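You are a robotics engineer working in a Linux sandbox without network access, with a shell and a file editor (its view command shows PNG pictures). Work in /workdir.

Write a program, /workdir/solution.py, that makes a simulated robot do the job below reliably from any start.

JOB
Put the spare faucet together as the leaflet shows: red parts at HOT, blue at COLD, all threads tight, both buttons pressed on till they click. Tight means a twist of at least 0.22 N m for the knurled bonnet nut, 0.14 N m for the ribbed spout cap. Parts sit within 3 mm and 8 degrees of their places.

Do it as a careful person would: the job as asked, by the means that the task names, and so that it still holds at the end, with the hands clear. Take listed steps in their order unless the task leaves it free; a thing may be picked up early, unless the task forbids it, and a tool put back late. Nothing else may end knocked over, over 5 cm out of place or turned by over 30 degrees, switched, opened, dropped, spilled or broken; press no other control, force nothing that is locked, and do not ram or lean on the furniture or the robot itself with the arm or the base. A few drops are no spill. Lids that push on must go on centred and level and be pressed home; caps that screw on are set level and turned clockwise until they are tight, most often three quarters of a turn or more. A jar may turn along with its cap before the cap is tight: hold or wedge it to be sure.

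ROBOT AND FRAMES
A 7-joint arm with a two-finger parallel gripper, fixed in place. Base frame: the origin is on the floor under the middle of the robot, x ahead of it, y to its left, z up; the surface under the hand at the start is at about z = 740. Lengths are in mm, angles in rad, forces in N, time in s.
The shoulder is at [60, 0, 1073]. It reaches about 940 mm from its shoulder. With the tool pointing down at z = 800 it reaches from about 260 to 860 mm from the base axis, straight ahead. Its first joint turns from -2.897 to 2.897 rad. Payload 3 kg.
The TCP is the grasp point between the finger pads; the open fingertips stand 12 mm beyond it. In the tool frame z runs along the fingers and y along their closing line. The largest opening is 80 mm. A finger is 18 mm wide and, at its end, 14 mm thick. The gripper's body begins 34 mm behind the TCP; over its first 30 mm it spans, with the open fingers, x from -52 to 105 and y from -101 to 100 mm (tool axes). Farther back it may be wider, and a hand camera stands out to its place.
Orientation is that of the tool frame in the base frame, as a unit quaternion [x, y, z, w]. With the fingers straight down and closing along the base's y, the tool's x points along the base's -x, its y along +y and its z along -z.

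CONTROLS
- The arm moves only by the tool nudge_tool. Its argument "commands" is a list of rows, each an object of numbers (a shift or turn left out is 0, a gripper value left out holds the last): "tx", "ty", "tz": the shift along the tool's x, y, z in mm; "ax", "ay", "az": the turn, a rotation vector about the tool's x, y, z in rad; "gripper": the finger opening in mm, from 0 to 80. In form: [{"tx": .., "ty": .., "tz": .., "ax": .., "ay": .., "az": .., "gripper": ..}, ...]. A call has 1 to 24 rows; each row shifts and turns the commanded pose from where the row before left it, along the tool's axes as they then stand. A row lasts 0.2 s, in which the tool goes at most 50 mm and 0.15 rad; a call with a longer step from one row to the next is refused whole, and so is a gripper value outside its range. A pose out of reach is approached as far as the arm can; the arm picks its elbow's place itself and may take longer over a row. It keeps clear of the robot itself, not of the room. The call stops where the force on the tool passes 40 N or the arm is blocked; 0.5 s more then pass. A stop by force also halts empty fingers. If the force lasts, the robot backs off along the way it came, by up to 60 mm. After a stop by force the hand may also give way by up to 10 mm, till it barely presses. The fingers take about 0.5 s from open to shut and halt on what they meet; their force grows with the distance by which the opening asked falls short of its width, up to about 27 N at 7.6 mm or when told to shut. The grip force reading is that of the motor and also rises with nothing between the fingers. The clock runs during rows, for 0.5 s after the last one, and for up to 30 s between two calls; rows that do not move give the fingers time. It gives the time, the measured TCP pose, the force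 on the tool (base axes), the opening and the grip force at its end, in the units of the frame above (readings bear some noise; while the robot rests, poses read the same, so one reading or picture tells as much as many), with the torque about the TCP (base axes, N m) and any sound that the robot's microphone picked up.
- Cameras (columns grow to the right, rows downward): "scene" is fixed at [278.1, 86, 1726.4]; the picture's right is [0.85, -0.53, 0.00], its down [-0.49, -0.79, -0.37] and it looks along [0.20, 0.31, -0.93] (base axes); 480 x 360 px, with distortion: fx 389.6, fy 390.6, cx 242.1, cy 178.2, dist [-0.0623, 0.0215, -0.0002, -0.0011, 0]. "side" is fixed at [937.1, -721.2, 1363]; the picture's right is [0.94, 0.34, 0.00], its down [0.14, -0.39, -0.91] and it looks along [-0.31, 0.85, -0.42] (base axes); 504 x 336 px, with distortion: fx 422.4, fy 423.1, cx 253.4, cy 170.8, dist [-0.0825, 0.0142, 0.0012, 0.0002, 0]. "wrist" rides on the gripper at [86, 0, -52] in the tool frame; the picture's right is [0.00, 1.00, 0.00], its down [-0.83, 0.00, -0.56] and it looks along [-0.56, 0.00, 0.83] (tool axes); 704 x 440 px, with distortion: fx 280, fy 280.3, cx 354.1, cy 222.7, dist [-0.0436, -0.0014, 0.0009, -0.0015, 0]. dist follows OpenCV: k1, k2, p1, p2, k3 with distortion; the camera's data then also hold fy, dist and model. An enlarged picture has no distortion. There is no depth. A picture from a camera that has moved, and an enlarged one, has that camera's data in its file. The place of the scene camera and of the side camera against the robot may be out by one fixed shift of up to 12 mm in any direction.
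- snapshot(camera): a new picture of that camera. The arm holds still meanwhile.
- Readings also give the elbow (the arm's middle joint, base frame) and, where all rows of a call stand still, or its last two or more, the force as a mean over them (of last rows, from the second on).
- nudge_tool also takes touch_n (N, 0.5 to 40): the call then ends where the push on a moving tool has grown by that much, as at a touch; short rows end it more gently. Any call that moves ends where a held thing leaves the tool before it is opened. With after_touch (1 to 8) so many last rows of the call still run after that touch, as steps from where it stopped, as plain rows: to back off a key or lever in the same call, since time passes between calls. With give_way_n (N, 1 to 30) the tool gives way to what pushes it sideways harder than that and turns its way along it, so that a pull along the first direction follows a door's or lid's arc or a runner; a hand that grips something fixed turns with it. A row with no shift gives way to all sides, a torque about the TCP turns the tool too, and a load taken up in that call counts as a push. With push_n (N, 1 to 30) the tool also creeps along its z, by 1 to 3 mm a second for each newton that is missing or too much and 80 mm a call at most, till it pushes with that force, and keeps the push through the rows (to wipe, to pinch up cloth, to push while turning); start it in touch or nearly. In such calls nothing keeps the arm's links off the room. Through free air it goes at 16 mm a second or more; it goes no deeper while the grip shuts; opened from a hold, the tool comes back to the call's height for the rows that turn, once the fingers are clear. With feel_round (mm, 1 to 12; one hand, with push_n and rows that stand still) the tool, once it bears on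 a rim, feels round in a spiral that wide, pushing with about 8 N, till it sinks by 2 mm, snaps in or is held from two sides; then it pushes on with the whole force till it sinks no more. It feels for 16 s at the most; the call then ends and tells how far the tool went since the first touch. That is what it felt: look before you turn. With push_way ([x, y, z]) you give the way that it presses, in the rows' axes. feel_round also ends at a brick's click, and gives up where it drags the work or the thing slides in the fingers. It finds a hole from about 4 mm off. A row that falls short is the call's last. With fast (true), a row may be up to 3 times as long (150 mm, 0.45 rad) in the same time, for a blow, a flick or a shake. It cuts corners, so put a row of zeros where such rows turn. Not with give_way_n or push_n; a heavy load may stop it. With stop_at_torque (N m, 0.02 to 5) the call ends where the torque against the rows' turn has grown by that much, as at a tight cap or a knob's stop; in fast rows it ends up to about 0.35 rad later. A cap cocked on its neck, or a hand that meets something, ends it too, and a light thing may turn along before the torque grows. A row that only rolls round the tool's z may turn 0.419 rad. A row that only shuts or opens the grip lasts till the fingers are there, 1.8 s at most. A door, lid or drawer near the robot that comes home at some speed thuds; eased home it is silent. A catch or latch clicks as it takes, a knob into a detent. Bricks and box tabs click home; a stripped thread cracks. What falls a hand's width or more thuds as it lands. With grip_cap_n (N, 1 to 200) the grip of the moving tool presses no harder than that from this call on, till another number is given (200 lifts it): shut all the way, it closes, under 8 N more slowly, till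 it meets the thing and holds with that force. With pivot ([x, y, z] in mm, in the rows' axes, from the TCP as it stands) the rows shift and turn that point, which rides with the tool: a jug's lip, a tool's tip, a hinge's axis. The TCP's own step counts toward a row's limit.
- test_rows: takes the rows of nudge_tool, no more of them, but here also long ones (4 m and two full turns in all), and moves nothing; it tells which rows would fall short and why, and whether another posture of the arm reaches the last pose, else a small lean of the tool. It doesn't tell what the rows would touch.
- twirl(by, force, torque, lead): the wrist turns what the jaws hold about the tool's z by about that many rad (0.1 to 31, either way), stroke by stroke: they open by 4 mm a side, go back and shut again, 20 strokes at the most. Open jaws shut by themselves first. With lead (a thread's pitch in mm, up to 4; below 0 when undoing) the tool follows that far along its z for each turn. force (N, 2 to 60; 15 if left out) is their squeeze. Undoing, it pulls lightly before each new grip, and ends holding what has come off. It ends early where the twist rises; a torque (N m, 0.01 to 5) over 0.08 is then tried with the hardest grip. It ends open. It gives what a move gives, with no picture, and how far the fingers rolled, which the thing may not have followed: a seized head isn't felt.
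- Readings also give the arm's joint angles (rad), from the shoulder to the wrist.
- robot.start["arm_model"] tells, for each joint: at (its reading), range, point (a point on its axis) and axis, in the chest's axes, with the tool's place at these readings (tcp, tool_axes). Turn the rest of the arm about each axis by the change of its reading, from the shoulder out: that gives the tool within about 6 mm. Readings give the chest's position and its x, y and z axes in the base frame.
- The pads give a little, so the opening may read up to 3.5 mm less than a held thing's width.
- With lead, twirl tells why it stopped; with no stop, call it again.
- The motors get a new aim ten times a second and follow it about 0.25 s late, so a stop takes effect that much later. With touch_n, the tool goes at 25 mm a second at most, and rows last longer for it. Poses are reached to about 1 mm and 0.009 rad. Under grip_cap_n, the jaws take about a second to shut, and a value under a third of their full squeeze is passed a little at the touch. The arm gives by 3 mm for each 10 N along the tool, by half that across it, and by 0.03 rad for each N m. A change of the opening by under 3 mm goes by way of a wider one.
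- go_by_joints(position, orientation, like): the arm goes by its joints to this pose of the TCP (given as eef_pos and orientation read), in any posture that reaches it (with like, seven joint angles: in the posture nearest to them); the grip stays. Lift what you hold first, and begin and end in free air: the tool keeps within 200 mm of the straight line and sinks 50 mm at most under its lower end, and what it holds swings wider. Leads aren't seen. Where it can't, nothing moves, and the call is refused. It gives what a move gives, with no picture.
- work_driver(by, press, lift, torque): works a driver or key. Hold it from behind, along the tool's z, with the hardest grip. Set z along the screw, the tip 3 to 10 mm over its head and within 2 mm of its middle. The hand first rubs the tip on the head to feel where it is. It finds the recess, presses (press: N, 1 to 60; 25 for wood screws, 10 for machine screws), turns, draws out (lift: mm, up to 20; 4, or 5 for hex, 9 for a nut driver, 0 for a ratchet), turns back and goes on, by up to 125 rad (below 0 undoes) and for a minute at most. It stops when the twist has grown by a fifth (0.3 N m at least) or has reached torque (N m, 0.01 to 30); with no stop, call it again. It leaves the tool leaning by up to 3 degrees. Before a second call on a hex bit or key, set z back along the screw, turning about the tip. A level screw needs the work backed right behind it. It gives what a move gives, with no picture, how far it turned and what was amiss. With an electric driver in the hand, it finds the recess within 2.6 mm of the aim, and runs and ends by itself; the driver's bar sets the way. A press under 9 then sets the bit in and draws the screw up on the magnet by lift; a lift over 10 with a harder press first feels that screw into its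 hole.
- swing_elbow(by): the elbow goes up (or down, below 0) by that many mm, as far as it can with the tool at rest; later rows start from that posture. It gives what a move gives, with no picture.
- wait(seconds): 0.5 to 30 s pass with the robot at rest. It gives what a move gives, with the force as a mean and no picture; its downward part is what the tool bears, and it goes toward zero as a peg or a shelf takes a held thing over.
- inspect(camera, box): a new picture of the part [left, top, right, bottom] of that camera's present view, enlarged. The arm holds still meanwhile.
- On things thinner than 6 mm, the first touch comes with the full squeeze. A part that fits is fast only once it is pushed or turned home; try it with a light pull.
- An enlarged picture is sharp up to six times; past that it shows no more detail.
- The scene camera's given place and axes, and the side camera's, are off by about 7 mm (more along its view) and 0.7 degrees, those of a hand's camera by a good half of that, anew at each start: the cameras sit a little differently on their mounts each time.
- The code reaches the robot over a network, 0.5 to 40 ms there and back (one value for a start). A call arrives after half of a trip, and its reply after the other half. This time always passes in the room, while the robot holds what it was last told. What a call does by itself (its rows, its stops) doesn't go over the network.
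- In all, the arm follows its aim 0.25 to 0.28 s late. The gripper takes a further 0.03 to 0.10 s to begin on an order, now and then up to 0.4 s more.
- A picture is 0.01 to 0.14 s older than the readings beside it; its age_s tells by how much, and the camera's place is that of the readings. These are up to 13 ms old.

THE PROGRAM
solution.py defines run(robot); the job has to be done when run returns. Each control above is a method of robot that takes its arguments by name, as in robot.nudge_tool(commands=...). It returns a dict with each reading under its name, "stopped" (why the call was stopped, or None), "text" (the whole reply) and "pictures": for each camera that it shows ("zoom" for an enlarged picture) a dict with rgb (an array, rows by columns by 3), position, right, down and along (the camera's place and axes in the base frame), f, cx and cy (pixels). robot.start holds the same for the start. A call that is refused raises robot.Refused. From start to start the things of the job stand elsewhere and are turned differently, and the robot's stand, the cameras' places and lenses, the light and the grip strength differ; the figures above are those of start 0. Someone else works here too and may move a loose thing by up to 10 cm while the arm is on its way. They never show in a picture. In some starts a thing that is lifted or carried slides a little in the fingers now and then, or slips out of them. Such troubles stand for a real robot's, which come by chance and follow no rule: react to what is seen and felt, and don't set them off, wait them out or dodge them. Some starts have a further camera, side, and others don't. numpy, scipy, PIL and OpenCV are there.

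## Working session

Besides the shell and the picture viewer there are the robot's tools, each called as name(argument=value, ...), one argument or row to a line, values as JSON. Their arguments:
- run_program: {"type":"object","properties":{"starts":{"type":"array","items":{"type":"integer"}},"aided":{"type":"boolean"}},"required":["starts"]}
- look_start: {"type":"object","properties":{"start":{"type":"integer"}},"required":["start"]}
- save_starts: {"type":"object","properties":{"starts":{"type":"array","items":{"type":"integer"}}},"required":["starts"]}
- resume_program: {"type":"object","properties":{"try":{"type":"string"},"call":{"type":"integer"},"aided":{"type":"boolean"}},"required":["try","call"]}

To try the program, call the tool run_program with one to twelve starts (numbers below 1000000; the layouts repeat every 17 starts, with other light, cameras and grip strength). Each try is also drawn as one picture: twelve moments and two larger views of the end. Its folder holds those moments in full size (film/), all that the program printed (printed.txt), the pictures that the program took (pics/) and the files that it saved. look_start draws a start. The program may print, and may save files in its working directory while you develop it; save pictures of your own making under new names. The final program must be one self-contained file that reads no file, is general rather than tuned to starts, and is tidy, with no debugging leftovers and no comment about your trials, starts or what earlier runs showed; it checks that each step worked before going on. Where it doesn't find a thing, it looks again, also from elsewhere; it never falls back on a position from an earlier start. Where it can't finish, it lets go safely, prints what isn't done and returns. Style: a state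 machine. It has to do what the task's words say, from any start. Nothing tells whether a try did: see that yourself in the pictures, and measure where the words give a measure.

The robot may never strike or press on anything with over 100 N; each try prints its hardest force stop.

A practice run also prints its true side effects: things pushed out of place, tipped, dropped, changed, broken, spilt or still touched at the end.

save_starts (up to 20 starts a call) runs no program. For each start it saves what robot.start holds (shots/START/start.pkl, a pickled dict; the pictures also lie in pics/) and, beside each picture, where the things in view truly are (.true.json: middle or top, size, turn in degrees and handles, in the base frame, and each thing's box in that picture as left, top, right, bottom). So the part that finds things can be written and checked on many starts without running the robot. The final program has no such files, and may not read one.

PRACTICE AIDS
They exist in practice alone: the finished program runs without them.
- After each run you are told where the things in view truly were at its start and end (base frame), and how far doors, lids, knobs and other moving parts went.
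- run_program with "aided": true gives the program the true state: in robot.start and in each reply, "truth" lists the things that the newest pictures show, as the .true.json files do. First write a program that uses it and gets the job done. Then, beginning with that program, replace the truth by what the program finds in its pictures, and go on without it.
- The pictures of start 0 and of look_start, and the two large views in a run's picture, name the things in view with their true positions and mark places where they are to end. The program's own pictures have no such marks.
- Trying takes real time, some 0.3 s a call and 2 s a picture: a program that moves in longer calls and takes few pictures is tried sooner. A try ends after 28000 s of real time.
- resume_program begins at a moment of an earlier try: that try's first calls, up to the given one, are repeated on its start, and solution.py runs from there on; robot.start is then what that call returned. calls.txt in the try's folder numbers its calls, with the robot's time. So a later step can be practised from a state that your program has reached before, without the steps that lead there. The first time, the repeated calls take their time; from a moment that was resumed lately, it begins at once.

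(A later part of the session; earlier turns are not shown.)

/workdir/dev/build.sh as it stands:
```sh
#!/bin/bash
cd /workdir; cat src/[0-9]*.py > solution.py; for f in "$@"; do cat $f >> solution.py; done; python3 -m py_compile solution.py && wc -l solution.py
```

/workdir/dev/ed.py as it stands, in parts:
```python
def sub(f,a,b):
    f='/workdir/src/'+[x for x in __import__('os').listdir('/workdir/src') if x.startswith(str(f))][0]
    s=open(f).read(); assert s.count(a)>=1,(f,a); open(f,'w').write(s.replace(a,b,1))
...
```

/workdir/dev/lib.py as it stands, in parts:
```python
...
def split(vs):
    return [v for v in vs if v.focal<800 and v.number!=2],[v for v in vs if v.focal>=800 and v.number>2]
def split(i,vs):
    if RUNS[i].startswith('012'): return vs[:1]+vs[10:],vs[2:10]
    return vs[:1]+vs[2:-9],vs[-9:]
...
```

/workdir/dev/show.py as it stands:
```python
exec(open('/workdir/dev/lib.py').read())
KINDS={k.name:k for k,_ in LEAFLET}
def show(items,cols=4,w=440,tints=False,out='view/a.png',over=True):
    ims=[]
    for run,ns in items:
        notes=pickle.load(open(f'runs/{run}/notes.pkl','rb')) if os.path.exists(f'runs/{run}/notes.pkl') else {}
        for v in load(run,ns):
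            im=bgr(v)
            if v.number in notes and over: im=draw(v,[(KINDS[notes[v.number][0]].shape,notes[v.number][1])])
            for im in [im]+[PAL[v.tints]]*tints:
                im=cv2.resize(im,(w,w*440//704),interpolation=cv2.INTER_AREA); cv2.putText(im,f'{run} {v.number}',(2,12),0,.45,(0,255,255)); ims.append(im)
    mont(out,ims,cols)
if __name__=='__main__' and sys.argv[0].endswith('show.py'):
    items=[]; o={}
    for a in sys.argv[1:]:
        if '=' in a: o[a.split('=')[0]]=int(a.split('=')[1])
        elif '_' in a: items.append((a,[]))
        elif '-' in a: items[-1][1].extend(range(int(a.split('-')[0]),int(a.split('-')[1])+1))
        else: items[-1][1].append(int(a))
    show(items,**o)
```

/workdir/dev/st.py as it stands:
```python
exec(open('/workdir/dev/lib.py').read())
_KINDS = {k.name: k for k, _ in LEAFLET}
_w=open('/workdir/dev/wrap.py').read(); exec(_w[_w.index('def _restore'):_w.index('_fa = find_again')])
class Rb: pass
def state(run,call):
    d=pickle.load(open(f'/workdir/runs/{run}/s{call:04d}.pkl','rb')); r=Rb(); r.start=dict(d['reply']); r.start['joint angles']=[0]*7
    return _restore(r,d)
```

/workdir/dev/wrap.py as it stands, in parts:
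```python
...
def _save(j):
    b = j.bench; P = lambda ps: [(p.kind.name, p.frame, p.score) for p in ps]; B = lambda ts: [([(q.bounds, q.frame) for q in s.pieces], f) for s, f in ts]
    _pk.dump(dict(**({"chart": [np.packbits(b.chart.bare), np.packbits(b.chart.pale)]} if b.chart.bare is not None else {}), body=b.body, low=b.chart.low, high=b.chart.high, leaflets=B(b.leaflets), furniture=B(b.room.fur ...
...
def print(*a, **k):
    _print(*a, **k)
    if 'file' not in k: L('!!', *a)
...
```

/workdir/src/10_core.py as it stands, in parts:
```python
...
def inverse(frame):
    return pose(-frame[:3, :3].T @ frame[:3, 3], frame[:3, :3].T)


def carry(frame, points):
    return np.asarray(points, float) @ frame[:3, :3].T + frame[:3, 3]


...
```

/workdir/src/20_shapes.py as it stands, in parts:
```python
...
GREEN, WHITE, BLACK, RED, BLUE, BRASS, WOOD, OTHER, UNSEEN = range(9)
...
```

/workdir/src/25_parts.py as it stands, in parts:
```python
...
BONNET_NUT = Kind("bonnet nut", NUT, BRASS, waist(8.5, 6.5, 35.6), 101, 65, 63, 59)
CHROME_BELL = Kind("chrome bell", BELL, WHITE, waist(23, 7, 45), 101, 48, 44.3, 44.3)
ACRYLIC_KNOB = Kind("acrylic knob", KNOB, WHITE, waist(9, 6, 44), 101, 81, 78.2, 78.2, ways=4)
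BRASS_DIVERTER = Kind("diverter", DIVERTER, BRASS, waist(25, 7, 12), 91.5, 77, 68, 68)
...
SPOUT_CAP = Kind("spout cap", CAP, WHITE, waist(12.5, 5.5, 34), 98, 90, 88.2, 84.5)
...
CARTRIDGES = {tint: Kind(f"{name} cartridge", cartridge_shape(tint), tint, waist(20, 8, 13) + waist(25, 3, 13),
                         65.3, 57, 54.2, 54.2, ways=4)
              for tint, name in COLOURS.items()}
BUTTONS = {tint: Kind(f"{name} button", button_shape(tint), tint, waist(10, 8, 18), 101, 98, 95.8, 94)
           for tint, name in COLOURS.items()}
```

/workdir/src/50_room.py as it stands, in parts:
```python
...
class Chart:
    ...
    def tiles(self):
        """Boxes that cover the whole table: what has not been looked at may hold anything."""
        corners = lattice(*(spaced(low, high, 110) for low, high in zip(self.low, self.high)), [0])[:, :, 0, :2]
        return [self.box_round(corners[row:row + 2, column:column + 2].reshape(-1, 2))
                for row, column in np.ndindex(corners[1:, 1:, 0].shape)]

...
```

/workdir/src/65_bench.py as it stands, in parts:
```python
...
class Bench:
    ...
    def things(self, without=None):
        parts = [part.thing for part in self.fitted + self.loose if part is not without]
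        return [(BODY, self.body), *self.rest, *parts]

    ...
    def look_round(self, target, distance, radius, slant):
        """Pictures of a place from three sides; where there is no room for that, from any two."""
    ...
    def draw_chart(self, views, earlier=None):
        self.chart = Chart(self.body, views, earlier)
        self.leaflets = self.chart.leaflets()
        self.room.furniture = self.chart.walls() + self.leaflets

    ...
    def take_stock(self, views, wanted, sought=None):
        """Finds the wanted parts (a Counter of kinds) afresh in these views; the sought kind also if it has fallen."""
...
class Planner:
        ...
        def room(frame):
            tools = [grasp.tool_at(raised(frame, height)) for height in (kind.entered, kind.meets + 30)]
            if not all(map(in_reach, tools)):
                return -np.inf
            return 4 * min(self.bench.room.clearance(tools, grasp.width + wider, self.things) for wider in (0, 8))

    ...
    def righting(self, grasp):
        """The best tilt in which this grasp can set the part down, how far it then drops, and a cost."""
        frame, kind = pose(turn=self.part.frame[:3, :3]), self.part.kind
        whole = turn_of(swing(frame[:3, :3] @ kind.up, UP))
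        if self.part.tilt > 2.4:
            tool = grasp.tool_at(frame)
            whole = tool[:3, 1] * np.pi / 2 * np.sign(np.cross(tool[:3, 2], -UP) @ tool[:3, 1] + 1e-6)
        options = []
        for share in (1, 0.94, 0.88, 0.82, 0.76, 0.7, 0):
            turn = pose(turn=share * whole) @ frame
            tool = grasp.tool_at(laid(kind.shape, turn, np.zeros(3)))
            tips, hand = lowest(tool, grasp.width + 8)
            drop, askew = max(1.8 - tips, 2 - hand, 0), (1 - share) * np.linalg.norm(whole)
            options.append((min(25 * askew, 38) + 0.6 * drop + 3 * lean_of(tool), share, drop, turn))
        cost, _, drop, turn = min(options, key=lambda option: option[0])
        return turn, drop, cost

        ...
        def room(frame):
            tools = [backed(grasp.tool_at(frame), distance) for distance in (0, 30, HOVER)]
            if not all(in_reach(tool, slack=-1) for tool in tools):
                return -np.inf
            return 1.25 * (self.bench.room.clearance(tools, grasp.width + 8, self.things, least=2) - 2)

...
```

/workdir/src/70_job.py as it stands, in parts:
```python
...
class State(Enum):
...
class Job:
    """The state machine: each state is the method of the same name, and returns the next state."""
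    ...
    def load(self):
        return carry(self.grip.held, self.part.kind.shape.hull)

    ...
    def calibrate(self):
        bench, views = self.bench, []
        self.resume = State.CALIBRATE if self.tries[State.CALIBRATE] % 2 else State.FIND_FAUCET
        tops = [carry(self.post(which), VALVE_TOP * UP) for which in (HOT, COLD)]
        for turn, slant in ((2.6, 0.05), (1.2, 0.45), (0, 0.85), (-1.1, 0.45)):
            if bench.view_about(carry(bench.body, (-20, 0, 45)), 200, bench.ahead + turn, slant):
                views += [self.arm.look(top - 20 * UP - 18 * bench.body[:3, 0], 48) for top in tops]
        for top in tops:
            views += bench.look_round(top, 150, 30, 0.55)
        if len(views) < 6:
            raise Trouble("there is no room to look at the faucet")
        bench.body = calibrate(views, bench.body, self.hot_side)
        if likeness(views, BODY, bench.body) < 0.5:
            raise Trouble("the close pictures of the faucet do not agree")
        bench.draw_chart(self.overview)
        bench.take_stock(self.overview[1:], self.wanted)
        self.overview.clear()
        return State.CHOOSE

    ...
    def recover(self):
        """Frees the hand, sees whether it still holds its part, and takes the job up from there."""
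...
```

```bash
cd /workdir && sed -n 1,270p src/30_view.py
```

```text
# ------------------------------------------------------------------ pictures

TABLE_GREEN, TABLE_YELLOW = 0.115, 0.02


def remap(image, pixels, how=cv2.INTER_LINEAR, outside=0):
    pixels = np.asarray(pixels, np.float32)
    grid = pixels.reshape(-1, pixels.shape[-2], 2)
    if not grid.size:
        return np.zeros(pixels.shape[:-1] + image.shape[2:], image.dtype)
    out = cv2.remap(image, grid, None, how, borderValue=outside)
    return out.reshape(pixels.shape[:-1] + image.shape[2:])


def hues(rgb):
    """Greenness, yellowness and brightness of each pixel; shade hardly changes the first two."""
    smooth = cv2.GaussianBlur(rgb.astype(np.float32), (0, 0), 0.9)
    red, green, blue = np.log(smooth + 4).transpose(2, 0, 1)
    return green - (red + blue) / 2, red - blue, smooth.max(2)


class Camera:
    """What is known of a camera beyond its own data: its mounting error and its colour cast."""

    def __init__(self):
        self.error = pose()
        self.cast = np.array([0.01, 0.05])

    def balance(self, rgb):
        green, yellow, bright = hues(rgb)
        table = (green > 0.08) & (abs(yellow) < 0.35) & (bright > 50)
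        if table.mean() > 0.05:
            self.cast = np.array([np.median(green[table]) - TABLE_GREEN,
                                  np.median(yellow[table]) - TABLE_YELLOW])


class View:
    """One picture, free of distortion, with its camera; screens are things known to block it."""

    def __init__(self, picture, camera):
        self.camera, self.tool, self.screens = camera, None, []
        self.rgb, self.focal = picture["rgb"], picture["f"]
        self.centre = np.array([picture["cx"], picture["cy"]])
        if np.any(picture.get("dist", 0)):
            ideal = np.array([[self.focal, 0, self.centre[0]], [0, self.focal, self.centre[1]], [0, 0, 1]])
            real = ideal.copy()
            real[1, 1] = picture["fy"]
            self.rgb = cv2.undistort(self.rgb, real, np.array(picture["dist"], float), None, ideal)
        axes = np.array([picture["right"], picture["down"], picture["along"]]).T
        self.told = pose(picture["position"], Rotation.from_matrix(axes).as_matrix())
        self.extent = np.array(self.rgb.shape[1::-1])
        self.ridge_maps = {}

    @property
    def frame(self):
        return self.told @ self.camera.error

    @property
    def eye(self):
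        return self.frame[:3, 3]

    def project(self, points):
        local = carry(inverse(self.frame), points)
        return self.centre + self.focal * local[..., :2] / np.maximum(local[..., 2:], 1e-3)

    def rays(self, pixels):
        flat = (np.asarray(pixels, float) - self.centre) / self.focal
        return unit(np.concatenate([flat, np.ones_like(flat[..., :1])], -1) @ self.frame[:3, :3].T)

    def on_level(self, pixels, z):
        rays = self.rays(pixels)
        return self.eye + rays * (z - self.eye[2]) / np.minimum(rays[..., 2:], -1e-3)

    def scale(self, point):
        """Pixels per mm at this point."""
        return self.focal / max(carry(inverse(self.frame), point)[2], 1.0)

    def shows(self, pixels, border=2.0):
        return np.all((pixels >= border) & (pixels <= self.extent - 1 - border), axis=-1)

    @cached_property
    def lab(self):
        return cv2.GaussianBlur(cv2.cvtColor(self.rgb.astype(np.float32) / 255, cv2.COLOR_RGB2Lab), (0, 0), 0.7)

    @cached_property
    def tints(self):
        green, yellow, bright = hues(self.rgb)
        green, yellow = green - self.camera.cast[0], yellow - self.camera.cast[1]
        redder = yellow / 2 - green
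        tints = np.full(green.shape, OTHER, np.uint8)
        grey = (abs(yellow) < 0.3) & (green > -0.08)
        table = grey & (green > 0.058 + 0.3 * np.maximum(yellow - 0.1, 0))
        usual = np.median(bright[table]) if table.mean() > 0.05 else 140.0
        tints[grey & (bright > 0.45 * usual)] = WHITE
        tints[table] = GREEN
        tints[(yellow > 0.4) & (redder > 0.08) & (redder < 0.55)] = WOOD
        tints[(yellow > 0.75) & (redder < 0.55) & (green > 0.14 + 0.06 * yellow)] = BRASS
        tints[(bright < (0.56 - 2 * np.clip(green, 0, 0.17)) * usual) & (abs(yellow) < 0.4)] = BLACK
        tints[(redder > 0.55) & (green < -0.22) & (yellow > 0.45)] = RED
        tints[(yellow < -0.5) & (redder < -0.12)] = BLUE
        for shape, frame in self.screens:
            tints[self.cover(shape, frame, 3)] = UNSEEN
        return tints

    def cover(self, shape, frame, margin):
        """The pixels that a shape covers, and those within margin (mm) of them."""
        mask = np.zeros(self.rgb.shape[:2], np.uint8)
        stroke = int(np.clip(2 * margin * self.scale(carry(frame, shape.middle)), 1, 40))
        for hull in shape.hulls:
            pixels = self.project(carry(frame, hull))
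            pixels = pixels[self.shows(pixels, -5000)]
            if len(pixels):
                corners = cv2.convexHull(pixels.astype(np.int32))
                cv2.fillConvexPoly(mask, corners, 1)
                cv2.polylines(mask, [corners], True, 1, stroke)
        return mask > 0

    def tints_at(self, points):
        return remap(self.tints, self.project(points), cv2.INTER_NEAREST, UNSEEN)

    def in_sight(self, points, things):
        """Which points are in the picture and behind none of the (shape, pose) pairs."""
        seen = self.shows(self.project(points))
        for shape, frame in [*things, *self.screens]:
            back = inverse(frame)
            seen[seen] = ~shape.hides(carry(back, points[seen]), carry(back, self.eye))
        return seen

    def outline(self, shape, frame, others=(), gap=1.5):
        """The visible edge points of a shape, their pixels and the normals in the picture."""
        points, tangents = shape.edges(carry(inverse(frame), self.eye), gap)
        points, tangents = carry(frame, points), tangents @ frame[:3, :3].T
        seen = self.in_sight(points, [(shape, frame), *others])
        points, tangents = points[seen], tangents[seen]
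        pixels = self.project(points)
        normals = unit(self.project(points + 0.1 * tangents) - pixels)[:, ::-1] * [1, -1]
        return points, pixels, normals

    def nearest_edges(self, pixels, normals, reach):
        """For each pixel the offset along its normal to a sharp edge, and how clear that is (0 to 1)."""
        steps = np.arange(-np.ceil(reach) - 4, np.ceil(reach) + 4.1, 0.5)
        lines = pixels[:, None] + steps[:, None] * normals[:, None]
        along = normals[:, None, ::-1] * [1, -1]
        profile = sum(remap(self.lab, np.clip(lines + k * along, 0, self.extent - 1)) for k in (-1.5, 0, 1.5)) / 3
        slope = np.linalg.norm(profile[:, 2:] - profile[:, :-2], axis=2)
        here, before, after = slope[:, 6:-6], slope[:, 5:-7], slope[:, 7:-5]
        rise = np.maximum(here - np.minimum(slope[:, :-12], slope[:, 12:]) - 0.3, 0)
        clear = rise / (rise + 0.7) * (here >= before) * (here > after)
        steps = steps[7:-7]
        best = np.arange(len(pixels)), (clear * np.exp(-(steps / reach) ** 2)).argmax(1)
        bend = np.minimum(before[best] - 2 * here[best] + after[best], -1e-6)
        return steps[best[1]] + np.clip(0.25 * (before[best] - after[best]) / bend, -0.5, 0.5), clear[best]

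    def ridges(self, shrink):
        """Edge maps for eight directions, of the picture made smaller by a whole factor."""
        if shrink not in self.ridge_maps:
            lab = cv2.blur(self.lab, (2 * (shrink // 2) + 1,) * 2)[::shrink, ::shrink]
            down, across = np.gradient(lab, axis=(0, 1))
            xx, xy, yy = ((a * b).sum(2) for a, b in ((across, across), (across, down), (down, down)))
            slopes = [np.sqrt(np.maximum(c * c * xx + 2 * c * s * xy + s * s * yy, 0))
                      for c, s, _ in (level(k * np.pi / 8).tolist() for k in range(8))]
            maps = []
            for k in range(8):
                excess = np.maximum(slopes[k] - 1.5 * slopes[k - 4] - 0.3, 0)
                edge = excess / (excess + 1.5)
                maps.append(cv2.GaussianBlur(edge, (0, 0), 0.6) - 0.6 * cv2.GaussianBlur(edge, (0, 0), 2.5))
            self.ridge_maps[shrink] = np.round(100 * np.array(maps)).astype(np.int8)
        return self.ridge_maps[shrink]


# ------------------------------------------------------------------- fitting

ON_TABLE = (5, 5, 0, 0, 0, 0.3)
LYING = (5, 5, 0.3, 0.01, 0.01, 0.3)
ANYHOW = (5, 5, 5, 0.2, 0.2, 0.2)
JUST_TAKEN = (0.15, 0.3, 0.1, 0.003, 0.006, 0.01)
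SLID = (0.3, 0.1, 1.0, 0.003, 0.05, 0.01)
SURE = 0.42


def matches(view, shape, frame, reach, others=()):
    """Edge points of a shape, the way that each should move, how far (mm), and how sure that is."""
    points, pixels, normals = view.outline(shape, frame, others)
    scale = view.scale(carry(frame, shape.middle))
    if not len(points):
        return points, points, np.zeros(0), np.zeros(0)
    reach = max(reach * scale, 1.3)
    offsets, clear = view.nearest_edges(pixels, normals, reach)
    rates = np.stack([((view.project(points + 0.1 * axis) - pixels) * normals).sum(1) / 0.1
                      for axis in np.eye(3)], 1)
    sure = clear / (1 + (2 * offsets / reach) ** 2) ** 2
    return points, unit(rates), offsets / np.linalg.norm(rates, axis=1), sure


def fit(views, shape, frame, slack, reach=2.0, others=(), axes=None, prior=None):
    """Moves a shape onto its edges. slack: how far it may shift along and turn about the
    axes of the pose axes (by default the world's, at its middle) from the pose prior."""
    prior = frame if prior is None else prior
    axes = pose(carry(prior, shape.middle)) if axes is None else axes
    slack, back = np.asarray(slack, float), inverse(axes)
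    first = back @ frame @ inverse(prior) @ axes
    change = np.r_[first[:3, 3], turn_of(first)] * (slack > 0)
    for shrink in (1, 0.8, 0.6, 0.45, 0.3, 0.2, 0):
        frame = axes @ pose(change[:3], change[3:]) @ back @ prior
        normal, pull = np.eye(6), -change / np.maximum(slack, 1e-9)
        for view in views:
            points, ways, misses, sure = matches(view, shape, frame, max(reach * shrink, 0.5), others)
            points, ways = carry(back, points) - change[:3], ways @ axes[:3, :3]
            rates = np.hstack([ways, np.cross(points, ways)]) * slack
            error = 0.2 + 0.5 / view.scale(carry(frame, shape.middle))
            normal += rates.T @ (rates * sure[:, None]) / error ** 2
            pull += rates.T @ (misses * sure) / error ** 2
        change = change + slack * np.linalg.solve(normal, pull)
    return axes @ pose(change[:3], change[3:]) @ back @ prior


def edge_share(view, shape, frame, others=()):
    """The share of a shape's edges that the picture bears out; None if it hardly shows them."""
    points, pixels, normals = view.outline(shape, frame, others)
    if len(points) < 15:
        return None
    allowed = 0.6 + 0.3 * view.scale(carry(frame, shape.middle))
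    offsets, clear = view.nearest_edges(pixels, normals, 1.3 * allowed)
    return float(np.mean(np.minimum(1.3 * clear, 1) / (1 + (offsets / allowed) ** 4)))


def tint_share(view, shape, frame, others=()):
    """The share of a shape's upper side that has the right tint; metal may mirror a dark wall."""
    points, normals, tints = shape.spots
    wanted = (normals @ frame[2, :3] > np.where(tints == WHITE, 0.8, 0.5)) & (tints != OTHER)
    points, tints = carry(frame, points[wanted]), tints[wanted]
    seen = view.in_sight(points, [(shape, frame), *others])
    if seen.sum() < 5:
        return 0.0
    shown, tints = view.tints_at(points[seen]), tints[seen]
    mirrors = (tints == WHITE) & np.isin(shown, (WOOD, BLACK)) | (tints == BRASS) & (shown == OTHER)
    return float(np.mean((shown == tints) + 0.6 * mirrors))


def likeness(views, shape, frame, others=()):
    """How well the pictures bear out a shape at this pose, from 0 to 1."""
    edges = [share for view in views for share in [edge_share(view, shape, frame, others)] if share is not None]
    if not edges:
        return 0.0
    return float(np.mean(edges) * min(1.0, 0.15 + max(tint_share(view, shape, frame, others) for view in views)))


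def sweep(view, shape, frame, shifts, others=()):
    """A quick edge score of the shape for each of many small shifts."""
    middle = carry(frame, shape.middle)
    shrink = max(1, round(view.scale(middle) / 1.5))
    points, pixels, normals = view.outline(shape, frame, others, gap=max(2.0, shape.size / 25))
    if len(pixels) < 10:
        return np.zeros(len(shifts))
    maps = view.ridges(shrink)
    kinds = np.round(np.arctan2(normals[:, 1], normals[:, 0]) * 8 / np.pi).astype(int) % 8
    moved = view.project(points + shifts[:, None])
    cells = np.round(np.clip(moved / shrink, 0, np.array(maps.shape[:0:-1]) - 1)).astype(int)
    return (maps[kinds, cells[..., 1], cells[..., 0]] * view.shows(moved)).mean(1)


def patch(radius, gap=1.0, ways=((1, 0, 0), (0, 1, 0))):
    """Shifts that fill a disc spanned by two directions."""
    steps = spaced(-radius, radius, gap)
    flat = np.stack(np.meshgrid(steps, steps), -1).reshape(-1, 2)
    return flat[np.linalg.norm(flat, axis=1) <= radius + 0.01] @ np.asarray(ways, float)
```

```bash
cd /workdir && python3 dev/show.py 025_start5 78-83 cols=3 w=420 && grep -n "pic 7[0-9]\|pic 8[0-9]\|^[A-Z]" runs/025_start5/log.txt | sed -n 45,75p | tr '\n' ' '
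```

```text
286:CARRY bonnet nut call190 289:RECOVER bonnet nut call191 293:CHOOSE bonnet nut call194 294:SEARCH bonnet nut call194 316:CHOOSE bonnet nut call202 317:LOCATE bonnet nut call202 330:PLAN bonnet nut call212 332:APPROACH bonnet nut call212 336:  pic 70 by look_at 337:GRASP bonnet nut call216 343:  pic 71 by look_at 346:CARRY bonnet nut call223 349:  pic 72 by look_at 352:INSERT bonnet nut call226 359:CHECK bonnet nut call232 360:  pic 73 by look_at 362:SCREW bonnet nut call233 405:  pic 74 by look_at 407:NEXT_STEP bonnet nut call276 409:  pic 75 by look_round 411:  pic 76 by look_round 413:  pic 77 by look_round 415:CHOOSE bonnet nut call282 416:LOCATE bonnet nut call282 419:  pic 78 by look_round 421:  pic 79 by look_round 423:  pic 80 by look_round 426:PLAN bonnet nut call289 428:APPROACH bonnet nut call289 431:  pic 81 by look_at 432:GRASP bonnet nut call292 
```

View /workdir/view/a.png

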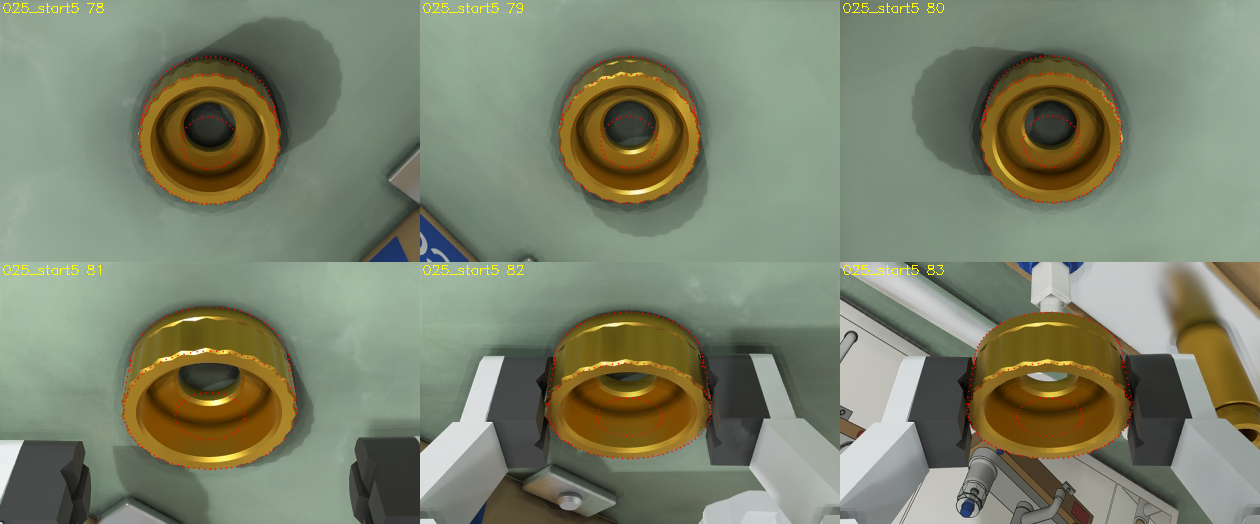

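```bash
cd /workdir && cat dev/ed.py && cat > dev/c1.py <<'E'
exec(open('/workdir/dev/st.py').read())
def plan_img(b,k=0.5,extra=()):
    ch=b.chart; im=np.where(ch.bare[...,None],np.uint8([90,160,90]),np.uint8([40,40,40]))
    im=cv2.resize(im,None,fx=3*k,fy=3*k,interpolation=cv2.INTER_NEAREST)
    def P(p): l=carry(inverse(b.body),p); return ((l[...,[1,0]]/3+280.5)*3*k).astype(np.int32)
    for ts,col in ((b.things(),(255,255,255)),(b.room.clutter,(0,0,255)),(b.leaflets,(255,0,0)),(extra,(0,255,255))):
        for s,f in ts:
            for h in s.hulls: cv2.polylines(im,[cv2.convexHull(P(carry(f,h)))],True,col,1)
    lo,hi=((ch.low-30)/3+280)*3*k,((ch.high+30)/3+280)*3*k
    return im[max(int(lo[0]),0):int(hi[0]),max(int(lo[1]),0):int(hi[1])][::-1,::-1].copy()
if __name__=='__main__':
  ims=[]
  for run in sys.argv[1:]:
    call=int(sorted(glob.glob(f'runs/{run}/s0*.pkl'))[0][-8:-4]); j=state(run,call); b=j.bench
    ns=[1]+[int(m) for m in re.findall(r'pic (\d+) by (?:survey|<listcomp>)',open(f'runs/{run}/log.txt').read().split('CALIBRATE')[0])]
    vs=load(run,ns); b.loose=[]; b.draw_chart(vs); t=time.time()
    b.room.clutter=b.chart.tiles(); n=len(b.room.clutter); b.take_stock(vs[1:],j.wanted)
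    print(run,ns,n,len(b.room.clutter),len(b.loose),round(time.time()-t),b.chart.low,b.chart.high)
    ims.append(cv2.resize(plan_img(b),(620,400)))
  cv2.imwrite('view/a.png',np.vstack([np.hstack(ims[i:i+2]) for i in range(0,len(ims),2)]))
E
python3 dev/c1.py 025_start12 025_start0 025_start15 025_start10
```

```text
def sub(f,a,b):
    f='/workdir/src/'+[x for x in __import__('os').listdir('/workdir/src') if x.startswith(str(f))][0]
    s=open(f).read(); assert s.count(a)>=1,(f,a); open(f,'w').write(s.replace(a,b,1))
def between(f,a,b,new):
    f='/workdir/src/'+[x for x in __import__('os').listdir('/workdir/src') if x.startswith(str(f))][0]
    s=open(f).read(); i=s.index(a); j=s.index(b,i) if b else len(s); open(f,'w').write(s[:i]+new+s[j:])
025_start12 [1, 3, 4, 5, 6, 7, 8, 9, 10, 11, 12, 13, 14] 54 28 16 30 [-330. -666.] [309. 318.]
025_start0 [1, 3, 4, 5, 6, 7, 8, 9, 10, 11, 12, 13, 14] 70 32 16 34 [-330. -684.] [333. 318.]
025_start15 [1, 3, 4, 5, 6, 7, 8, 9, 10, 11, 12, 13, 14] 63 29 16 28 [-330. -672.] [336. 318.]
025_start10 [1, 3, 4, 5, 6, 7, 8, 9, 10, 11, 12, 13, 14] 63 35 16 27 [-330. -666.] [348. 318.]
```

View /workdir/view/a.png

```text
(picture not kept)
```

```bash
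cd /workdir && python3 - <<'E'
exec(open('dev/ed.py').read())
if 'chart.tiles()' not in open('src/70_job.py').read():
    sub(70,"        bench.take_stock(self.overview[1:], self.wanted)","        bench.room.clutter = bench.chart.tiles()\n        bench.take_stock(self.overview[1:], self.wanted)")
E
grep -n "tiles()" src/*.py; sed -n 1,110p src/40_arm.py; cat dev/p1.py
```

```text
src/70_job.py:137:        bench.room.clutter = bench.chart.tiles()


# ------------------------------------------------------------------- the arm

SHOULDER = np.array([60.0, 0.0, 1073.0])
FINGERS_DOWN = pose(turn=(0, np.pi, 0))
CAMERA_TILT = 0.597
CAMERA_MOUNT = pose((86.3, 0, -51.5), (0, -CAMERA_TILT, 0)) @ spin(np.pi / 2)
TWIST_RANGE = (-1.9, 3.5)
STRETCH_RANGE = (243.0, 714.0)
PAD_MIDDLE, FINGERTIP = 3.2, 11.7


def tool_pose(at, yaw, pitch=0.0):
    """Fingers down, with the camera looking toward yaw; pitch leans the fingertips that way."""
    return pose(at) @ spin(yaw) @ pose(turn=(0, -pitch, 0)) @ FINGERS_DOWN


def bearing(point):
    return heading(np.asarray(point) - SHOULDER)


def attitude(tool):
    """A tool pose's lean (a rotation vector) and its yaw, unwound as the wrist would have it."""
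    lean = swing(-UP, tool[:3, 2])
    yaw = heading(-(lean[:3, :3].T @ tool[:3, 0]))
    middle = bearing(tool[:3, 3]) + np.mean(TWIST_RANGE)
    return turn_of(lean), middle + wrap(yaw - middle)


def twist_of(tool):
    return attitude(tool)[1] - bearing(tool[:3, 3])


def glide(start, goal, step, turn):
    """Poses from start (left out) to goal, at most step mm and turn rad apart."""
    (lean0, yaw0), (lean1, yaw1) = attitude(start), attitude(goal)
    shift = goal[:3, 3] - start[:3, 3]
    count = max(np.linalg.norm(shift) / step, 1.1 * np.hypot(np.linalg.norm(lean1 - lean0), yaw1 - yaw0) / turn, 1)
    return [pose(start[:3, 3] + k * shift, lean0 + k * (lean1 - lean0))
            @ spin(yaw0 + k * (yaw1 - yaw0)) @ FINGERS_DOWN
            for k in np.linspace(0, 1, int(np.ceil(count)) + 1)[1:]]


def wrist_of(tool):
    """Roughly the frame of the wrist's hinge: x away from the shoulder, y along the hinge."""
    up = -tool[:3, 2]
    top = tool[:3, 3] + 207 * up
    hinge = unit(np.cross(up, top - SHOULDER))
    out = np.cross(hinge, up)
    return pose(top - 88 * out, np.array([out, hinge, up]).T)


def in_reach(tool, slack=0):
    """Whether the arm can take a pose; slack (1 or -1) widens or narrows the limits a little."""
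    stretch = np.linalg.norm(wrist_of(tool)[:3, 3] - SHOULDER)
    return (STRETCH_RANGE[0] - 8 * slack < stretch < STRETCH_RANGE[1] + min(4 * slack, 15 * slack)
            and TWIST_RANGE[0] - 0.15 * slack < twist_of(tool) < TWIST_RANGE[1] + 0.15 * slack)


def sight(yaw, slant):
    """The direction that looks down and toward yaw, at this slant from the vertical."""
    return np.sin(slant) * level(yaw) - np.cos(slant) * UP


def vantage(target, distance, yaw, slant, dip=-0.15):
    """The tool pose from which the camera has this sight of a target."""
    tool = tool_pose((0, 0, 0), yaw, slant - dip - CAMERA_TILT)
    return pose(target - distance * sight(yaw, slant) - carry(tool, CAMERA_MOUNT[:3, 3])) @ tool


def backed(tool, distance):
    return tool @ pose((0, 0, -distance))


@lru_cache(maxsize=None)
def finger_shapes(gap):
    inner = gap / 2
    return [Shape(Block((-8.8, 8.8), (side * inner, side * (inner + 13.5)), (-5.8, FINGERTIP)),
                  Block((-9.5, 9.5), (side * (inner + 9), side * (inner + 20)), (-15, -5.8)),
                  Block((-10.5, 10.5), (side * (inner + 14), side * (inner + 26)), (-37, -15)))
            for side in (-1, 1)]


@lru_cache(maxsize=None)
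def hand_points():
    """Points on the hand without its fingers: palm, the box behind it, camera and wrist."""
    pieces = [(Block((-21, 21), (-101, 101), (-62, -35.5)), 8),
              (Block((-30, 30), (-104, 102), (-110, -62)), 20),
              (Block((-52, -28), (-17, 17), (-88, -39)), 9),
              (Block((-14, 14), (-14, 14), (-25, 4), frame=CAMERA_MOUNT), 8),
              (pipe((90, 0, -65), (30, 0, -95), 8, OTHER), 12),
              (Block((-39, 39), (-90, 95), (-160, -110)), 30),
              (Drum(52, -300, -160), 25)]
    return np.concatenate([carry(piece.frame, piece.skin(gap)[0]) for piece, gap in pieces])


FOREARM_POINTS = carry(swing(UP, (0, 1, 0)), Drum(58, -80, 128).skin(25)[0])


class Arm:
    """The robot's controls in terms of poses, and its hand camera."""

    def __init__(self, robot):
        self.robot, self.reply = robot, robot.start
        self.camera, self.lens = Camera(), robot.start["pictures"]["wrist"]
        self.aim = self.tool
        self.clicked = False

    @property
exec(open('/workdir/dev/st.py').read())
def rep(j,p):
    b=j.bench; pl=Planner(b,p); t0=time.time(); g=pl.to_fit(j.seat) if p.kind is j.kind else None
    if g: t=g.tool_at(p.frame); print(p.kind.name,'fit lean %.2f twist %.2f room %.1f'%(lean_of(t),twist_of(t),pl.room_for_hand(g)),'%.0fs'%(time.time()-t0)); return
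    g=pl.to_park()
    if g:
        t=g.tool_at(p.frame); f,r=pl.parking(g); u=g.tool_at(f)
        print(p.kind.name,'tilt %.2f pick lean %.2f twist %.2f room %.1f; place'%(p.tilt,lean_of(t),twist_of(t),pl.room_for_hand(g)),f[:3,3].round(),'tilt %.2f drop %.1f lean %.2f twist %.2f room %.1f'%(Part(p.kind,f).tilt,pl.righting(g)[1],lean_of(u),twist_of(u),r),'%.0fs'%(time.time()-t0)); return f
    c=pl.to_drag(); print(p.kind.name,'drag',c and (c[0][:3,3],round(lean_of(c[0]),2),round(twist_of(c[0]),2),c[1],b.room.clearance([c[0]],50,pl.things)),'%.0fs'%(time.time()-t0))
if sys.argv[0].endswith('p1.py'):
  for a in sys.argv[1:]:
    r,c=a.split(':'); j=state(r,int(c)); rep(j,j.part)
```

```bash
cd /workdir && python3 - <<'E'
exec(open('dev/ed.py').read())
sub(65,"min(25 * askew, 38) + 0.6 * drop + 3","min(25 * askew, 38) + drop * (0.5 + drop / 16) + 3")
E
cat > dev/flip.py <<'E'
import os
_PLANS = [[BONNET_NUT, BUTTONS[RED]], [CHROME_BELL, BRASS_DIVERTER], [ACRYLIC_KNOB, BUTTONS[BLUE]], [SPOUT_CAP, CARTRIDGES[RED]]]
def _claim():
    for k in range(99):
        try: os.mkdir(f'/tmp/claim{k}'); return k
        except FileExistsError: pass
_cal = Job.calibrate
def _cal2(self):
    _cal(self); b = self.bench; steps = self.steps
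    for kind in _PLANS[_claim() % len(_PLANS)]:
        kind.up = (0, 0, -1); at = b.open_place; print('flip', kind.name)
        for k in range(1 if kind is CARTRIDGES[RED] else 2):
            parts = [p for p in b.loose if p.kind is kind]
            if not parts: break
            self.part = min(parts, key=lambda p: np.linalg.norm(p.middle - at)); state = State.LOCATE
            if k and np.linalg.norm(self.part.middle - at) > 60: print('not found again'); break
            try:
                while state not in (State.CHOOSE, State.SEARCH): state = getattr(self, state.name.lower())()
            except Exception:
                print(_tb.format_exc()[-300:]); self.recover(); break
            at = self.part.middle
        b.look_round(at, 170, 45, 0.42)
        kind.up = (0, 0, 1)
    _save(self)
    return State.WITHDRAW
Job.calibrate = _cal2
E
rm -rf /tmp/claim* runs/*/pics; dev/build.sh dev/wrap.py dev/flip.py; df -h /workdir | tail -1
```

```text
2419 solution.py
/dev/vda        252G  3.3G   78G   5% /
```

run_program(
  starts=[3,6,14,9],
  aided=true,
)

```text
start 3: the program ran to its end; ended at 271 s after 157 calls; force stops 0; side effects: none; picture: runs/026_start3/film.png
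truly, at the start (base frame, mm): rubber seat middle [573.0, -27.0, 745.0], turned -180.0 degrees; red cartridge middle [297.0, -313.0, 763.0], turned 169.0 degrees; chrome bell middle [690.0, -213.0, 757.0], turned 34.0 degrees; acrylic knob middle [777.0, -123.0, 751.0], turned 65.0 degrees; rubber seat middle [315.0, -401.0, 745.0], turned -48.0 degrees; blue cartridge middle [596.0, 130.0, 763.0], turned 172.0 degrees; chrome bell middle [488.0, -417.0, 757.0], turned 114.0 degrees; acrylic knob middle [351.0, -212.0, 751.0], turned 34.0 degrees; brass diverter middle [751.0, -17.0, 755.0], turned -139.0 degrees; nylon ring middle [484.0, -164.0, 744.0], turned 18.0 degrees; swing spout middle [458.0, 28.0, 761.0], turned 111.0 degrees; knurled bonnet nut middle [330.0, -93.0, 747.0], turned -105.0 degrees; red button middle [715.0, -48.0, 747.0], turned 42.0 degrees; knurled bonnet nut middle [508.0, -77.0, 747.0], turned -133.0 degrees; blue button middle [433.0, -246.0, 747.0], turned -45.0 degrees; ribbed spout cap middle [617.0, -70.0, 751.0], turned -29.0 degrees
truly, at the end (base frame, mm): rubber seat middle [573.0, -27.0, 745.0], turned -180.0 degrees; red cartridge middle [297.0, -313.0, 763.0], turned 169.0 degrees; chrome bell middle [174.0, -240.0, 763.0], turned 134.0 degrees; acrylic knob middle [777.0, -123.0, 751.0], turned 65.0 degrees; rubber seat middle [315.0, -401.0, 745.0], turned -48.0 degrees; blue cartridge middle [596.0, 130.0, 763.0], turned 172.0 degrees; chrome bell middle [488.0, -417.0, 757.0], turned 114.0 degrees; acrylic knob middle [351.0, -212.0, 751.0], turned 34.0 degrees; brass diverter middle [396.0, -388.0, 746.0], turned -172.0 degrees; nylon ring middle [484.0, -164.0, 744.0], turned 18.0 degrees; swing spout middle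 [458.0, 28.0, 761.0], turned 111.0 degrees; knurled bonnet nut middle [330.0, -93.0, 747.0], turned -105.0 degrees; red button middle [715.0, -48.0, 747.0], turned 42.0 degrees; knurled bonnet nut middle [508.0, -77.0, 747.0], turned -133.0 degrees; blue button middle [433.0, -246.0, 747.0], turned -45.0 degrees; ribbed spout cap middle [617.0, -70.0, 751.0], turned -29.0 degrees
flip chrome bell
flip diverter
Not done: rubber seat on the HOT post; rubber seat on the COLD post; red cartridge on the HOT post; blue cartridge on the COLD post; bonnet nut on the HOT post; bonnet nut on the COLD post; chrome bell on the HOT post; chrome bell on the COLD post; acrylic knob on the HOT post; acrylic knob on the COLD post; red button on the HOT post; blue button on the COLD post; diverter on the middle post; nylon ring on the middle post; spout on the middle post; spout cap on the middle post
real 283s cpu 63s pics 60 MB 385

start 6: the program ran to its end; ended at 242 s after 147 calls; force stops 0; side effects: none; picture: runs/026_start6/film.png
truly, at the start (base frame, mm): rubber seat middle [434.0, -522.0, 745.0], turned -133.0 degrees; red cartridge middle [262.0, -560.0, 763.0], turned -160.0 degrees; chrome bell middle [509.0, -701.0, 757.0], turned -17.0 degrees; acrylic knob middle [367.0, -394.0, 751.0], turned 89.0 degrees; rubber seat middle [29.0, -530.0, 745.0], turned 74.0 degrees; blue cartridge middle [492.0, -400.0, 763.0], turned 0.0 degrees; chrome bell middle [227.0, -740.0, 757.0], turned -84.0 degrees; acrylic knob middle [5.0, -612.0, 751.0], turned -17.0 degrees; brass diverter middle [180.0, -520.0, 755.0], turned -65.0 degrees; nylon ring middle [74.0, -388.0, 744.0], turned 165.0 degrees; swing spout middle [389.0, -598.0, 761.0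], turned -110.0 degrees; knurled bonnet nut middle [529.0, -604.0, 747.0], turned -168.0 degrees; red button middle [540.0, -443.0, 747.0], turned -8.0 degrees; knurled bonnet nut middle [228.0, -397.0, 747.0], turned 123.0 degrees; blue button middle [16.0, -763.0, 747.0], turned -76.0 degrees; ribbed spout cap middle [451.0, -458.0, 751.0], turned -124.0 degrees
truly, at the end (base frame, mm): rubber seat middle [434.0, -522.0, 745.0], turned -133.0 degrees; red cartridge middle [262.0, -560.0, 763.0], turned -160.0 degrees; chrome bell middle [509.0, -701.0, 757.0], turned -17.0 degrees; acrylic knob middle [431.0, -409.0, 751.0], turned 87.0 degrees; rubber seat middle [29.0, -530.0, 745.0], turned 74.0 degrees; blue cartridge middle [492.0, -400.0, 763.0], turned 0.0 degrees; chrome bell middle [227.0, -740.0, 757.0], turned -84.0 degrees; acrylic knob middle [5.0, -612.0, 751.0], turned -17.0 degrees; brass diverter middle [180.0, -520.0, 755.0], turned -65.0 degrees; nylon ring middle [74.0, -388.0, 744.0], turned 165.0 degrees; swing spout middle [389.0, -598.0, 761.0], turned -110.0 degrees; knurled bonnet nut middle [529.0, -604.0, 747.0], turned -168.0 degrees; red button middle [540.0, -443.0, 747.0], turned -8.0 degrees; knurled bonnet nut middle [228.0, -397.0, 747.0], turned 123.0 degrees; blue button middle [67.0, -466.0, 747.0], turned -60.0 degrees; ribbed spout cap middle [451.0, -458.0, 751.0], turned -124.0 degrees
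flip acrylic knob
not found again
flip blue button
Not done: rubber seat on the HOT post; rubber seat on the COLD post; red cartridge on the HOT post; blue cartridge on the COLD post; bonnet nut on the HOT post; bonnet nut on the COLD post; chrome bell on the HOT post; chrome bell on the COLD post; acrylic knob on the HOT post; acrylic knob on the COLD post; red button on the HOT post; blue button on the COLD post; diverter on the middle post; nylon ring on the middle post; spout on the middle post; spout cap on the middle post
real 253s cpu 55s pics 56 MB 375

start 14: the program ran to its end; ended at 263 s after 138 calls; force stops 0; side effects: none; picture: runs/026_start14/film.png
truly, at the start (base frame, mm): rubber seat middle [183.0, 756.0, 745.0], turned 178.0 degrees; red cartridge middle [556.0, 396.0, 763.0], turned 17.0 degrees; chrome bell middle [333.0, 723.0, 757.0], turned -131.0 degrees; acrylic knob middle [281.0, 488.0, 751.0], turned 48.0 degrees; rubber seat middle [166.0, 551.0, 745.0], turned 32.0 degrees; blue cartridge middle [265.0, 553.0, 763.0], turned 105.0 degrees; chrome bell middle [269.0, 350.0, 757.0], turned -116.0 degrees; acrylic knob middle [374.0, 306.0, 751.0], turned 117.0 degrees; brass diverter middle [-55.0, 605.0, 755.0], turned -107.0 degrees; nylon ring middle [147.0, 374.0, 744.0], turned -41.0 degrees; swing spout middle [40.0, 520.0, 761.0], turned -132.0 degrees; knurled bonnet nut middle [5.0, 696.0, 747.0], turned -78.0 degrees; red button middle [113.0, 703.0, 747.0], turned 121.0 degrees; knurled bonnet nut middle [322.0, 230.0, 747.0], turned -46.0 degrees; blue button middle [385.0, 442.0, 747.0], turned 2.0 degrees; ribbed spout cap middle [429.0, 613.0, 751.0], turned 145.0 degrees
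truly, at the end (base frame, mm): rubber seat middle [183.0, 756.0, 745.0], turned 178.0 degrees; red cartridge middle [436.0, 366.0, 750.0], turned -144.0 degrees; chrome bell middle [333.0, 723.0, 757.0], turned -131.0 degrees; acrylic knob middle [281.0, 488.0, 751.0], turned 48.0 degrees; rubber seat middle [166.0, 551.0, 745.0], turned 32.0 degrees; blue cartridge middle [265.0, 553.0, 763.0], turned 105.0 degrees; chrome bell middle [269.0, 350.0, 757.0], turned -116.0 degrees; acrylic knob middle [374.0, 306.0, 751.0], turned 117.0 degrees; brass diverter middle [-55.0, 605.0, 755.0], turned -107.0 degrees; nylon ring middle [147.0, 374.0, 744.0], turned -41.0 degrees; swing spout middle [40.0, 520.0, 761.0], turned -132.0 degrees; knurled bonnet nut middle [5.0, 696.0, 747.0], turned -78.0 degrees; red button middle [113.0, 703.0, 747.0], turned 121.0 degrees; knurled bonnet nut middle [322.0, 230.0, 747.0], turned -46.0 degrees; blue button middle [385.0, 442.0, 747.0], turned 2.0 degrees; ribbed spout cap middle [432.0, 311.0, 751.0], turned 177.0 degrees
flip spout cap
flip red cartridge
Not done: rubber seat on the HOT post; rubber seat on the COLD post; red cartridge on the HOT post; blue cartridge on the COLD post; bonnet nut on the HOT post; bonnet nut on the COLD post; chrome bell on the HOT post; chrome bell on the COLD post; acrylic knob on the HOT post; acrylic knob on the COLD post; red button on the HOT post; blue button on the COLD post; diverter on the middle post; nylon ring on the middle post; spout on the middle post; spout cap on the middle post
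real 281s cpu 70s pics 56 MB 369

start 9: the program ran to its end; ended at 202 s after 100 calls; force stops 0; side effects: none; picture: runs/026_start9/film.png
truly, at the start (base frame, mm): rubber seat middle [371.0, 284.0, 745.0], turned 98.0 degrees; red cartridge middle [523.0, -1.0, 763.0], turned 118.0 degrees; chrome bell middle [529.0, 426.0, 757.0], turned 86.0 degrees; acrylic knob middle [487.0, 333.0, 751.0], turned 116.0 degrees; rubber seat middle [670.0, 123.0, 745.0], turned 44.0 degrees; blue cartridge middle [695.0, 422.0, 763.0], turned 103.0 degrees; chrome bell middle [668.0, -140.0, 757.0], turned 96.0 degrees; acrylic knob middle [714.0, -66.0, 751.0], turned -20.0 degrees; brass diverter middle [522.0, 188.0, 755.0], turned -152.0 degrees; nylon ring middle [351.0, 150.0, 744.0], turned -153.0 degrees; swing spout middle [328.0, 215.0, 762.0], turned -16.0 degrees; knurled bonnet nut middle [705.0, 180.0, 747.0], turned -65.0 degrees; red button middle [345.0, 387.0, 747.0], turned 168.0 degrees; knurled bonnet nut middle [708.0, 38.0, 747.0], turned 93.0 degrees; blue button middle [413.0, -96.0, 747.0], turned -106.0 degrees; ribbed spout cap middle [430.0, -17.0, 751.0], turned 172.0 degrees
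truly, at the end (base frame, mm): rubber seat middle [371.0, 284.0, 745.0], turned 98.0 degrees; red cartridge middle [523.0, -1.0, 763.0], turned 118.0 degrees; chrome bell middle [529.0, 426.0, 757.0], turned 86.0 degrees; acrylic knob middle [487.0, 333.0, 751.0], turned 116.0 degrees; rubber seat middle [670.0, 123.0, 745.0], turned 44.0 degrees; blue cartridge middle [695.0, 422.0, 763.0], turned 103.0 degrees; chrome bell middle [668.0, -140.0, 757.0], turned 96.0 degrees; acrylic knob middle [714.0, -66.0, 751.0], turned -20.0 degrees; brass diverter middle [522.0, 188.0, 755.0], turned -152.0 degrees; nylon ring middle [351.0, 150.0, 744.0], turned -153.0 degrees; swing spout middle [328.0, 215.0, 762.0], turned -16.0 degrees; knurled bonnet nut middle [729.0, 124.0, 747.0], turned -54.0 degrees; red button middle [345.0, 387.0, 747.0], turned 168.0 degrees; knurled bonnet nut middle [708.0, 38.0, 747.0], turned 93.0 degrees; blue button middle [413.0, -96.0, 747.0], turned -106.0 degrees; ribbed spout cap middle [430.0, -17.0, 751.0], turned 172.0 degrees
flip bonnet nut
not found again
flip red button
Not done: rubber seat on the HOT post; rubber seat on the COLD post; red cartridge on the HOT post; blue cartridge on the COLD post; bonnet nut on the HOT post; bonnet nut on the COLD post; chrome bell on the HOT post; chrome bell on the COLD post; acrylic knob on the HOT post; acrylic knob on the COLD post; red button on the HOT post; blue button on the COLD post; diverter on the middle post; nylon ring on the middle post; spout on the middle post; spout cap on the middle post
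real 209s cpu 56s pics 42 MB 381
```

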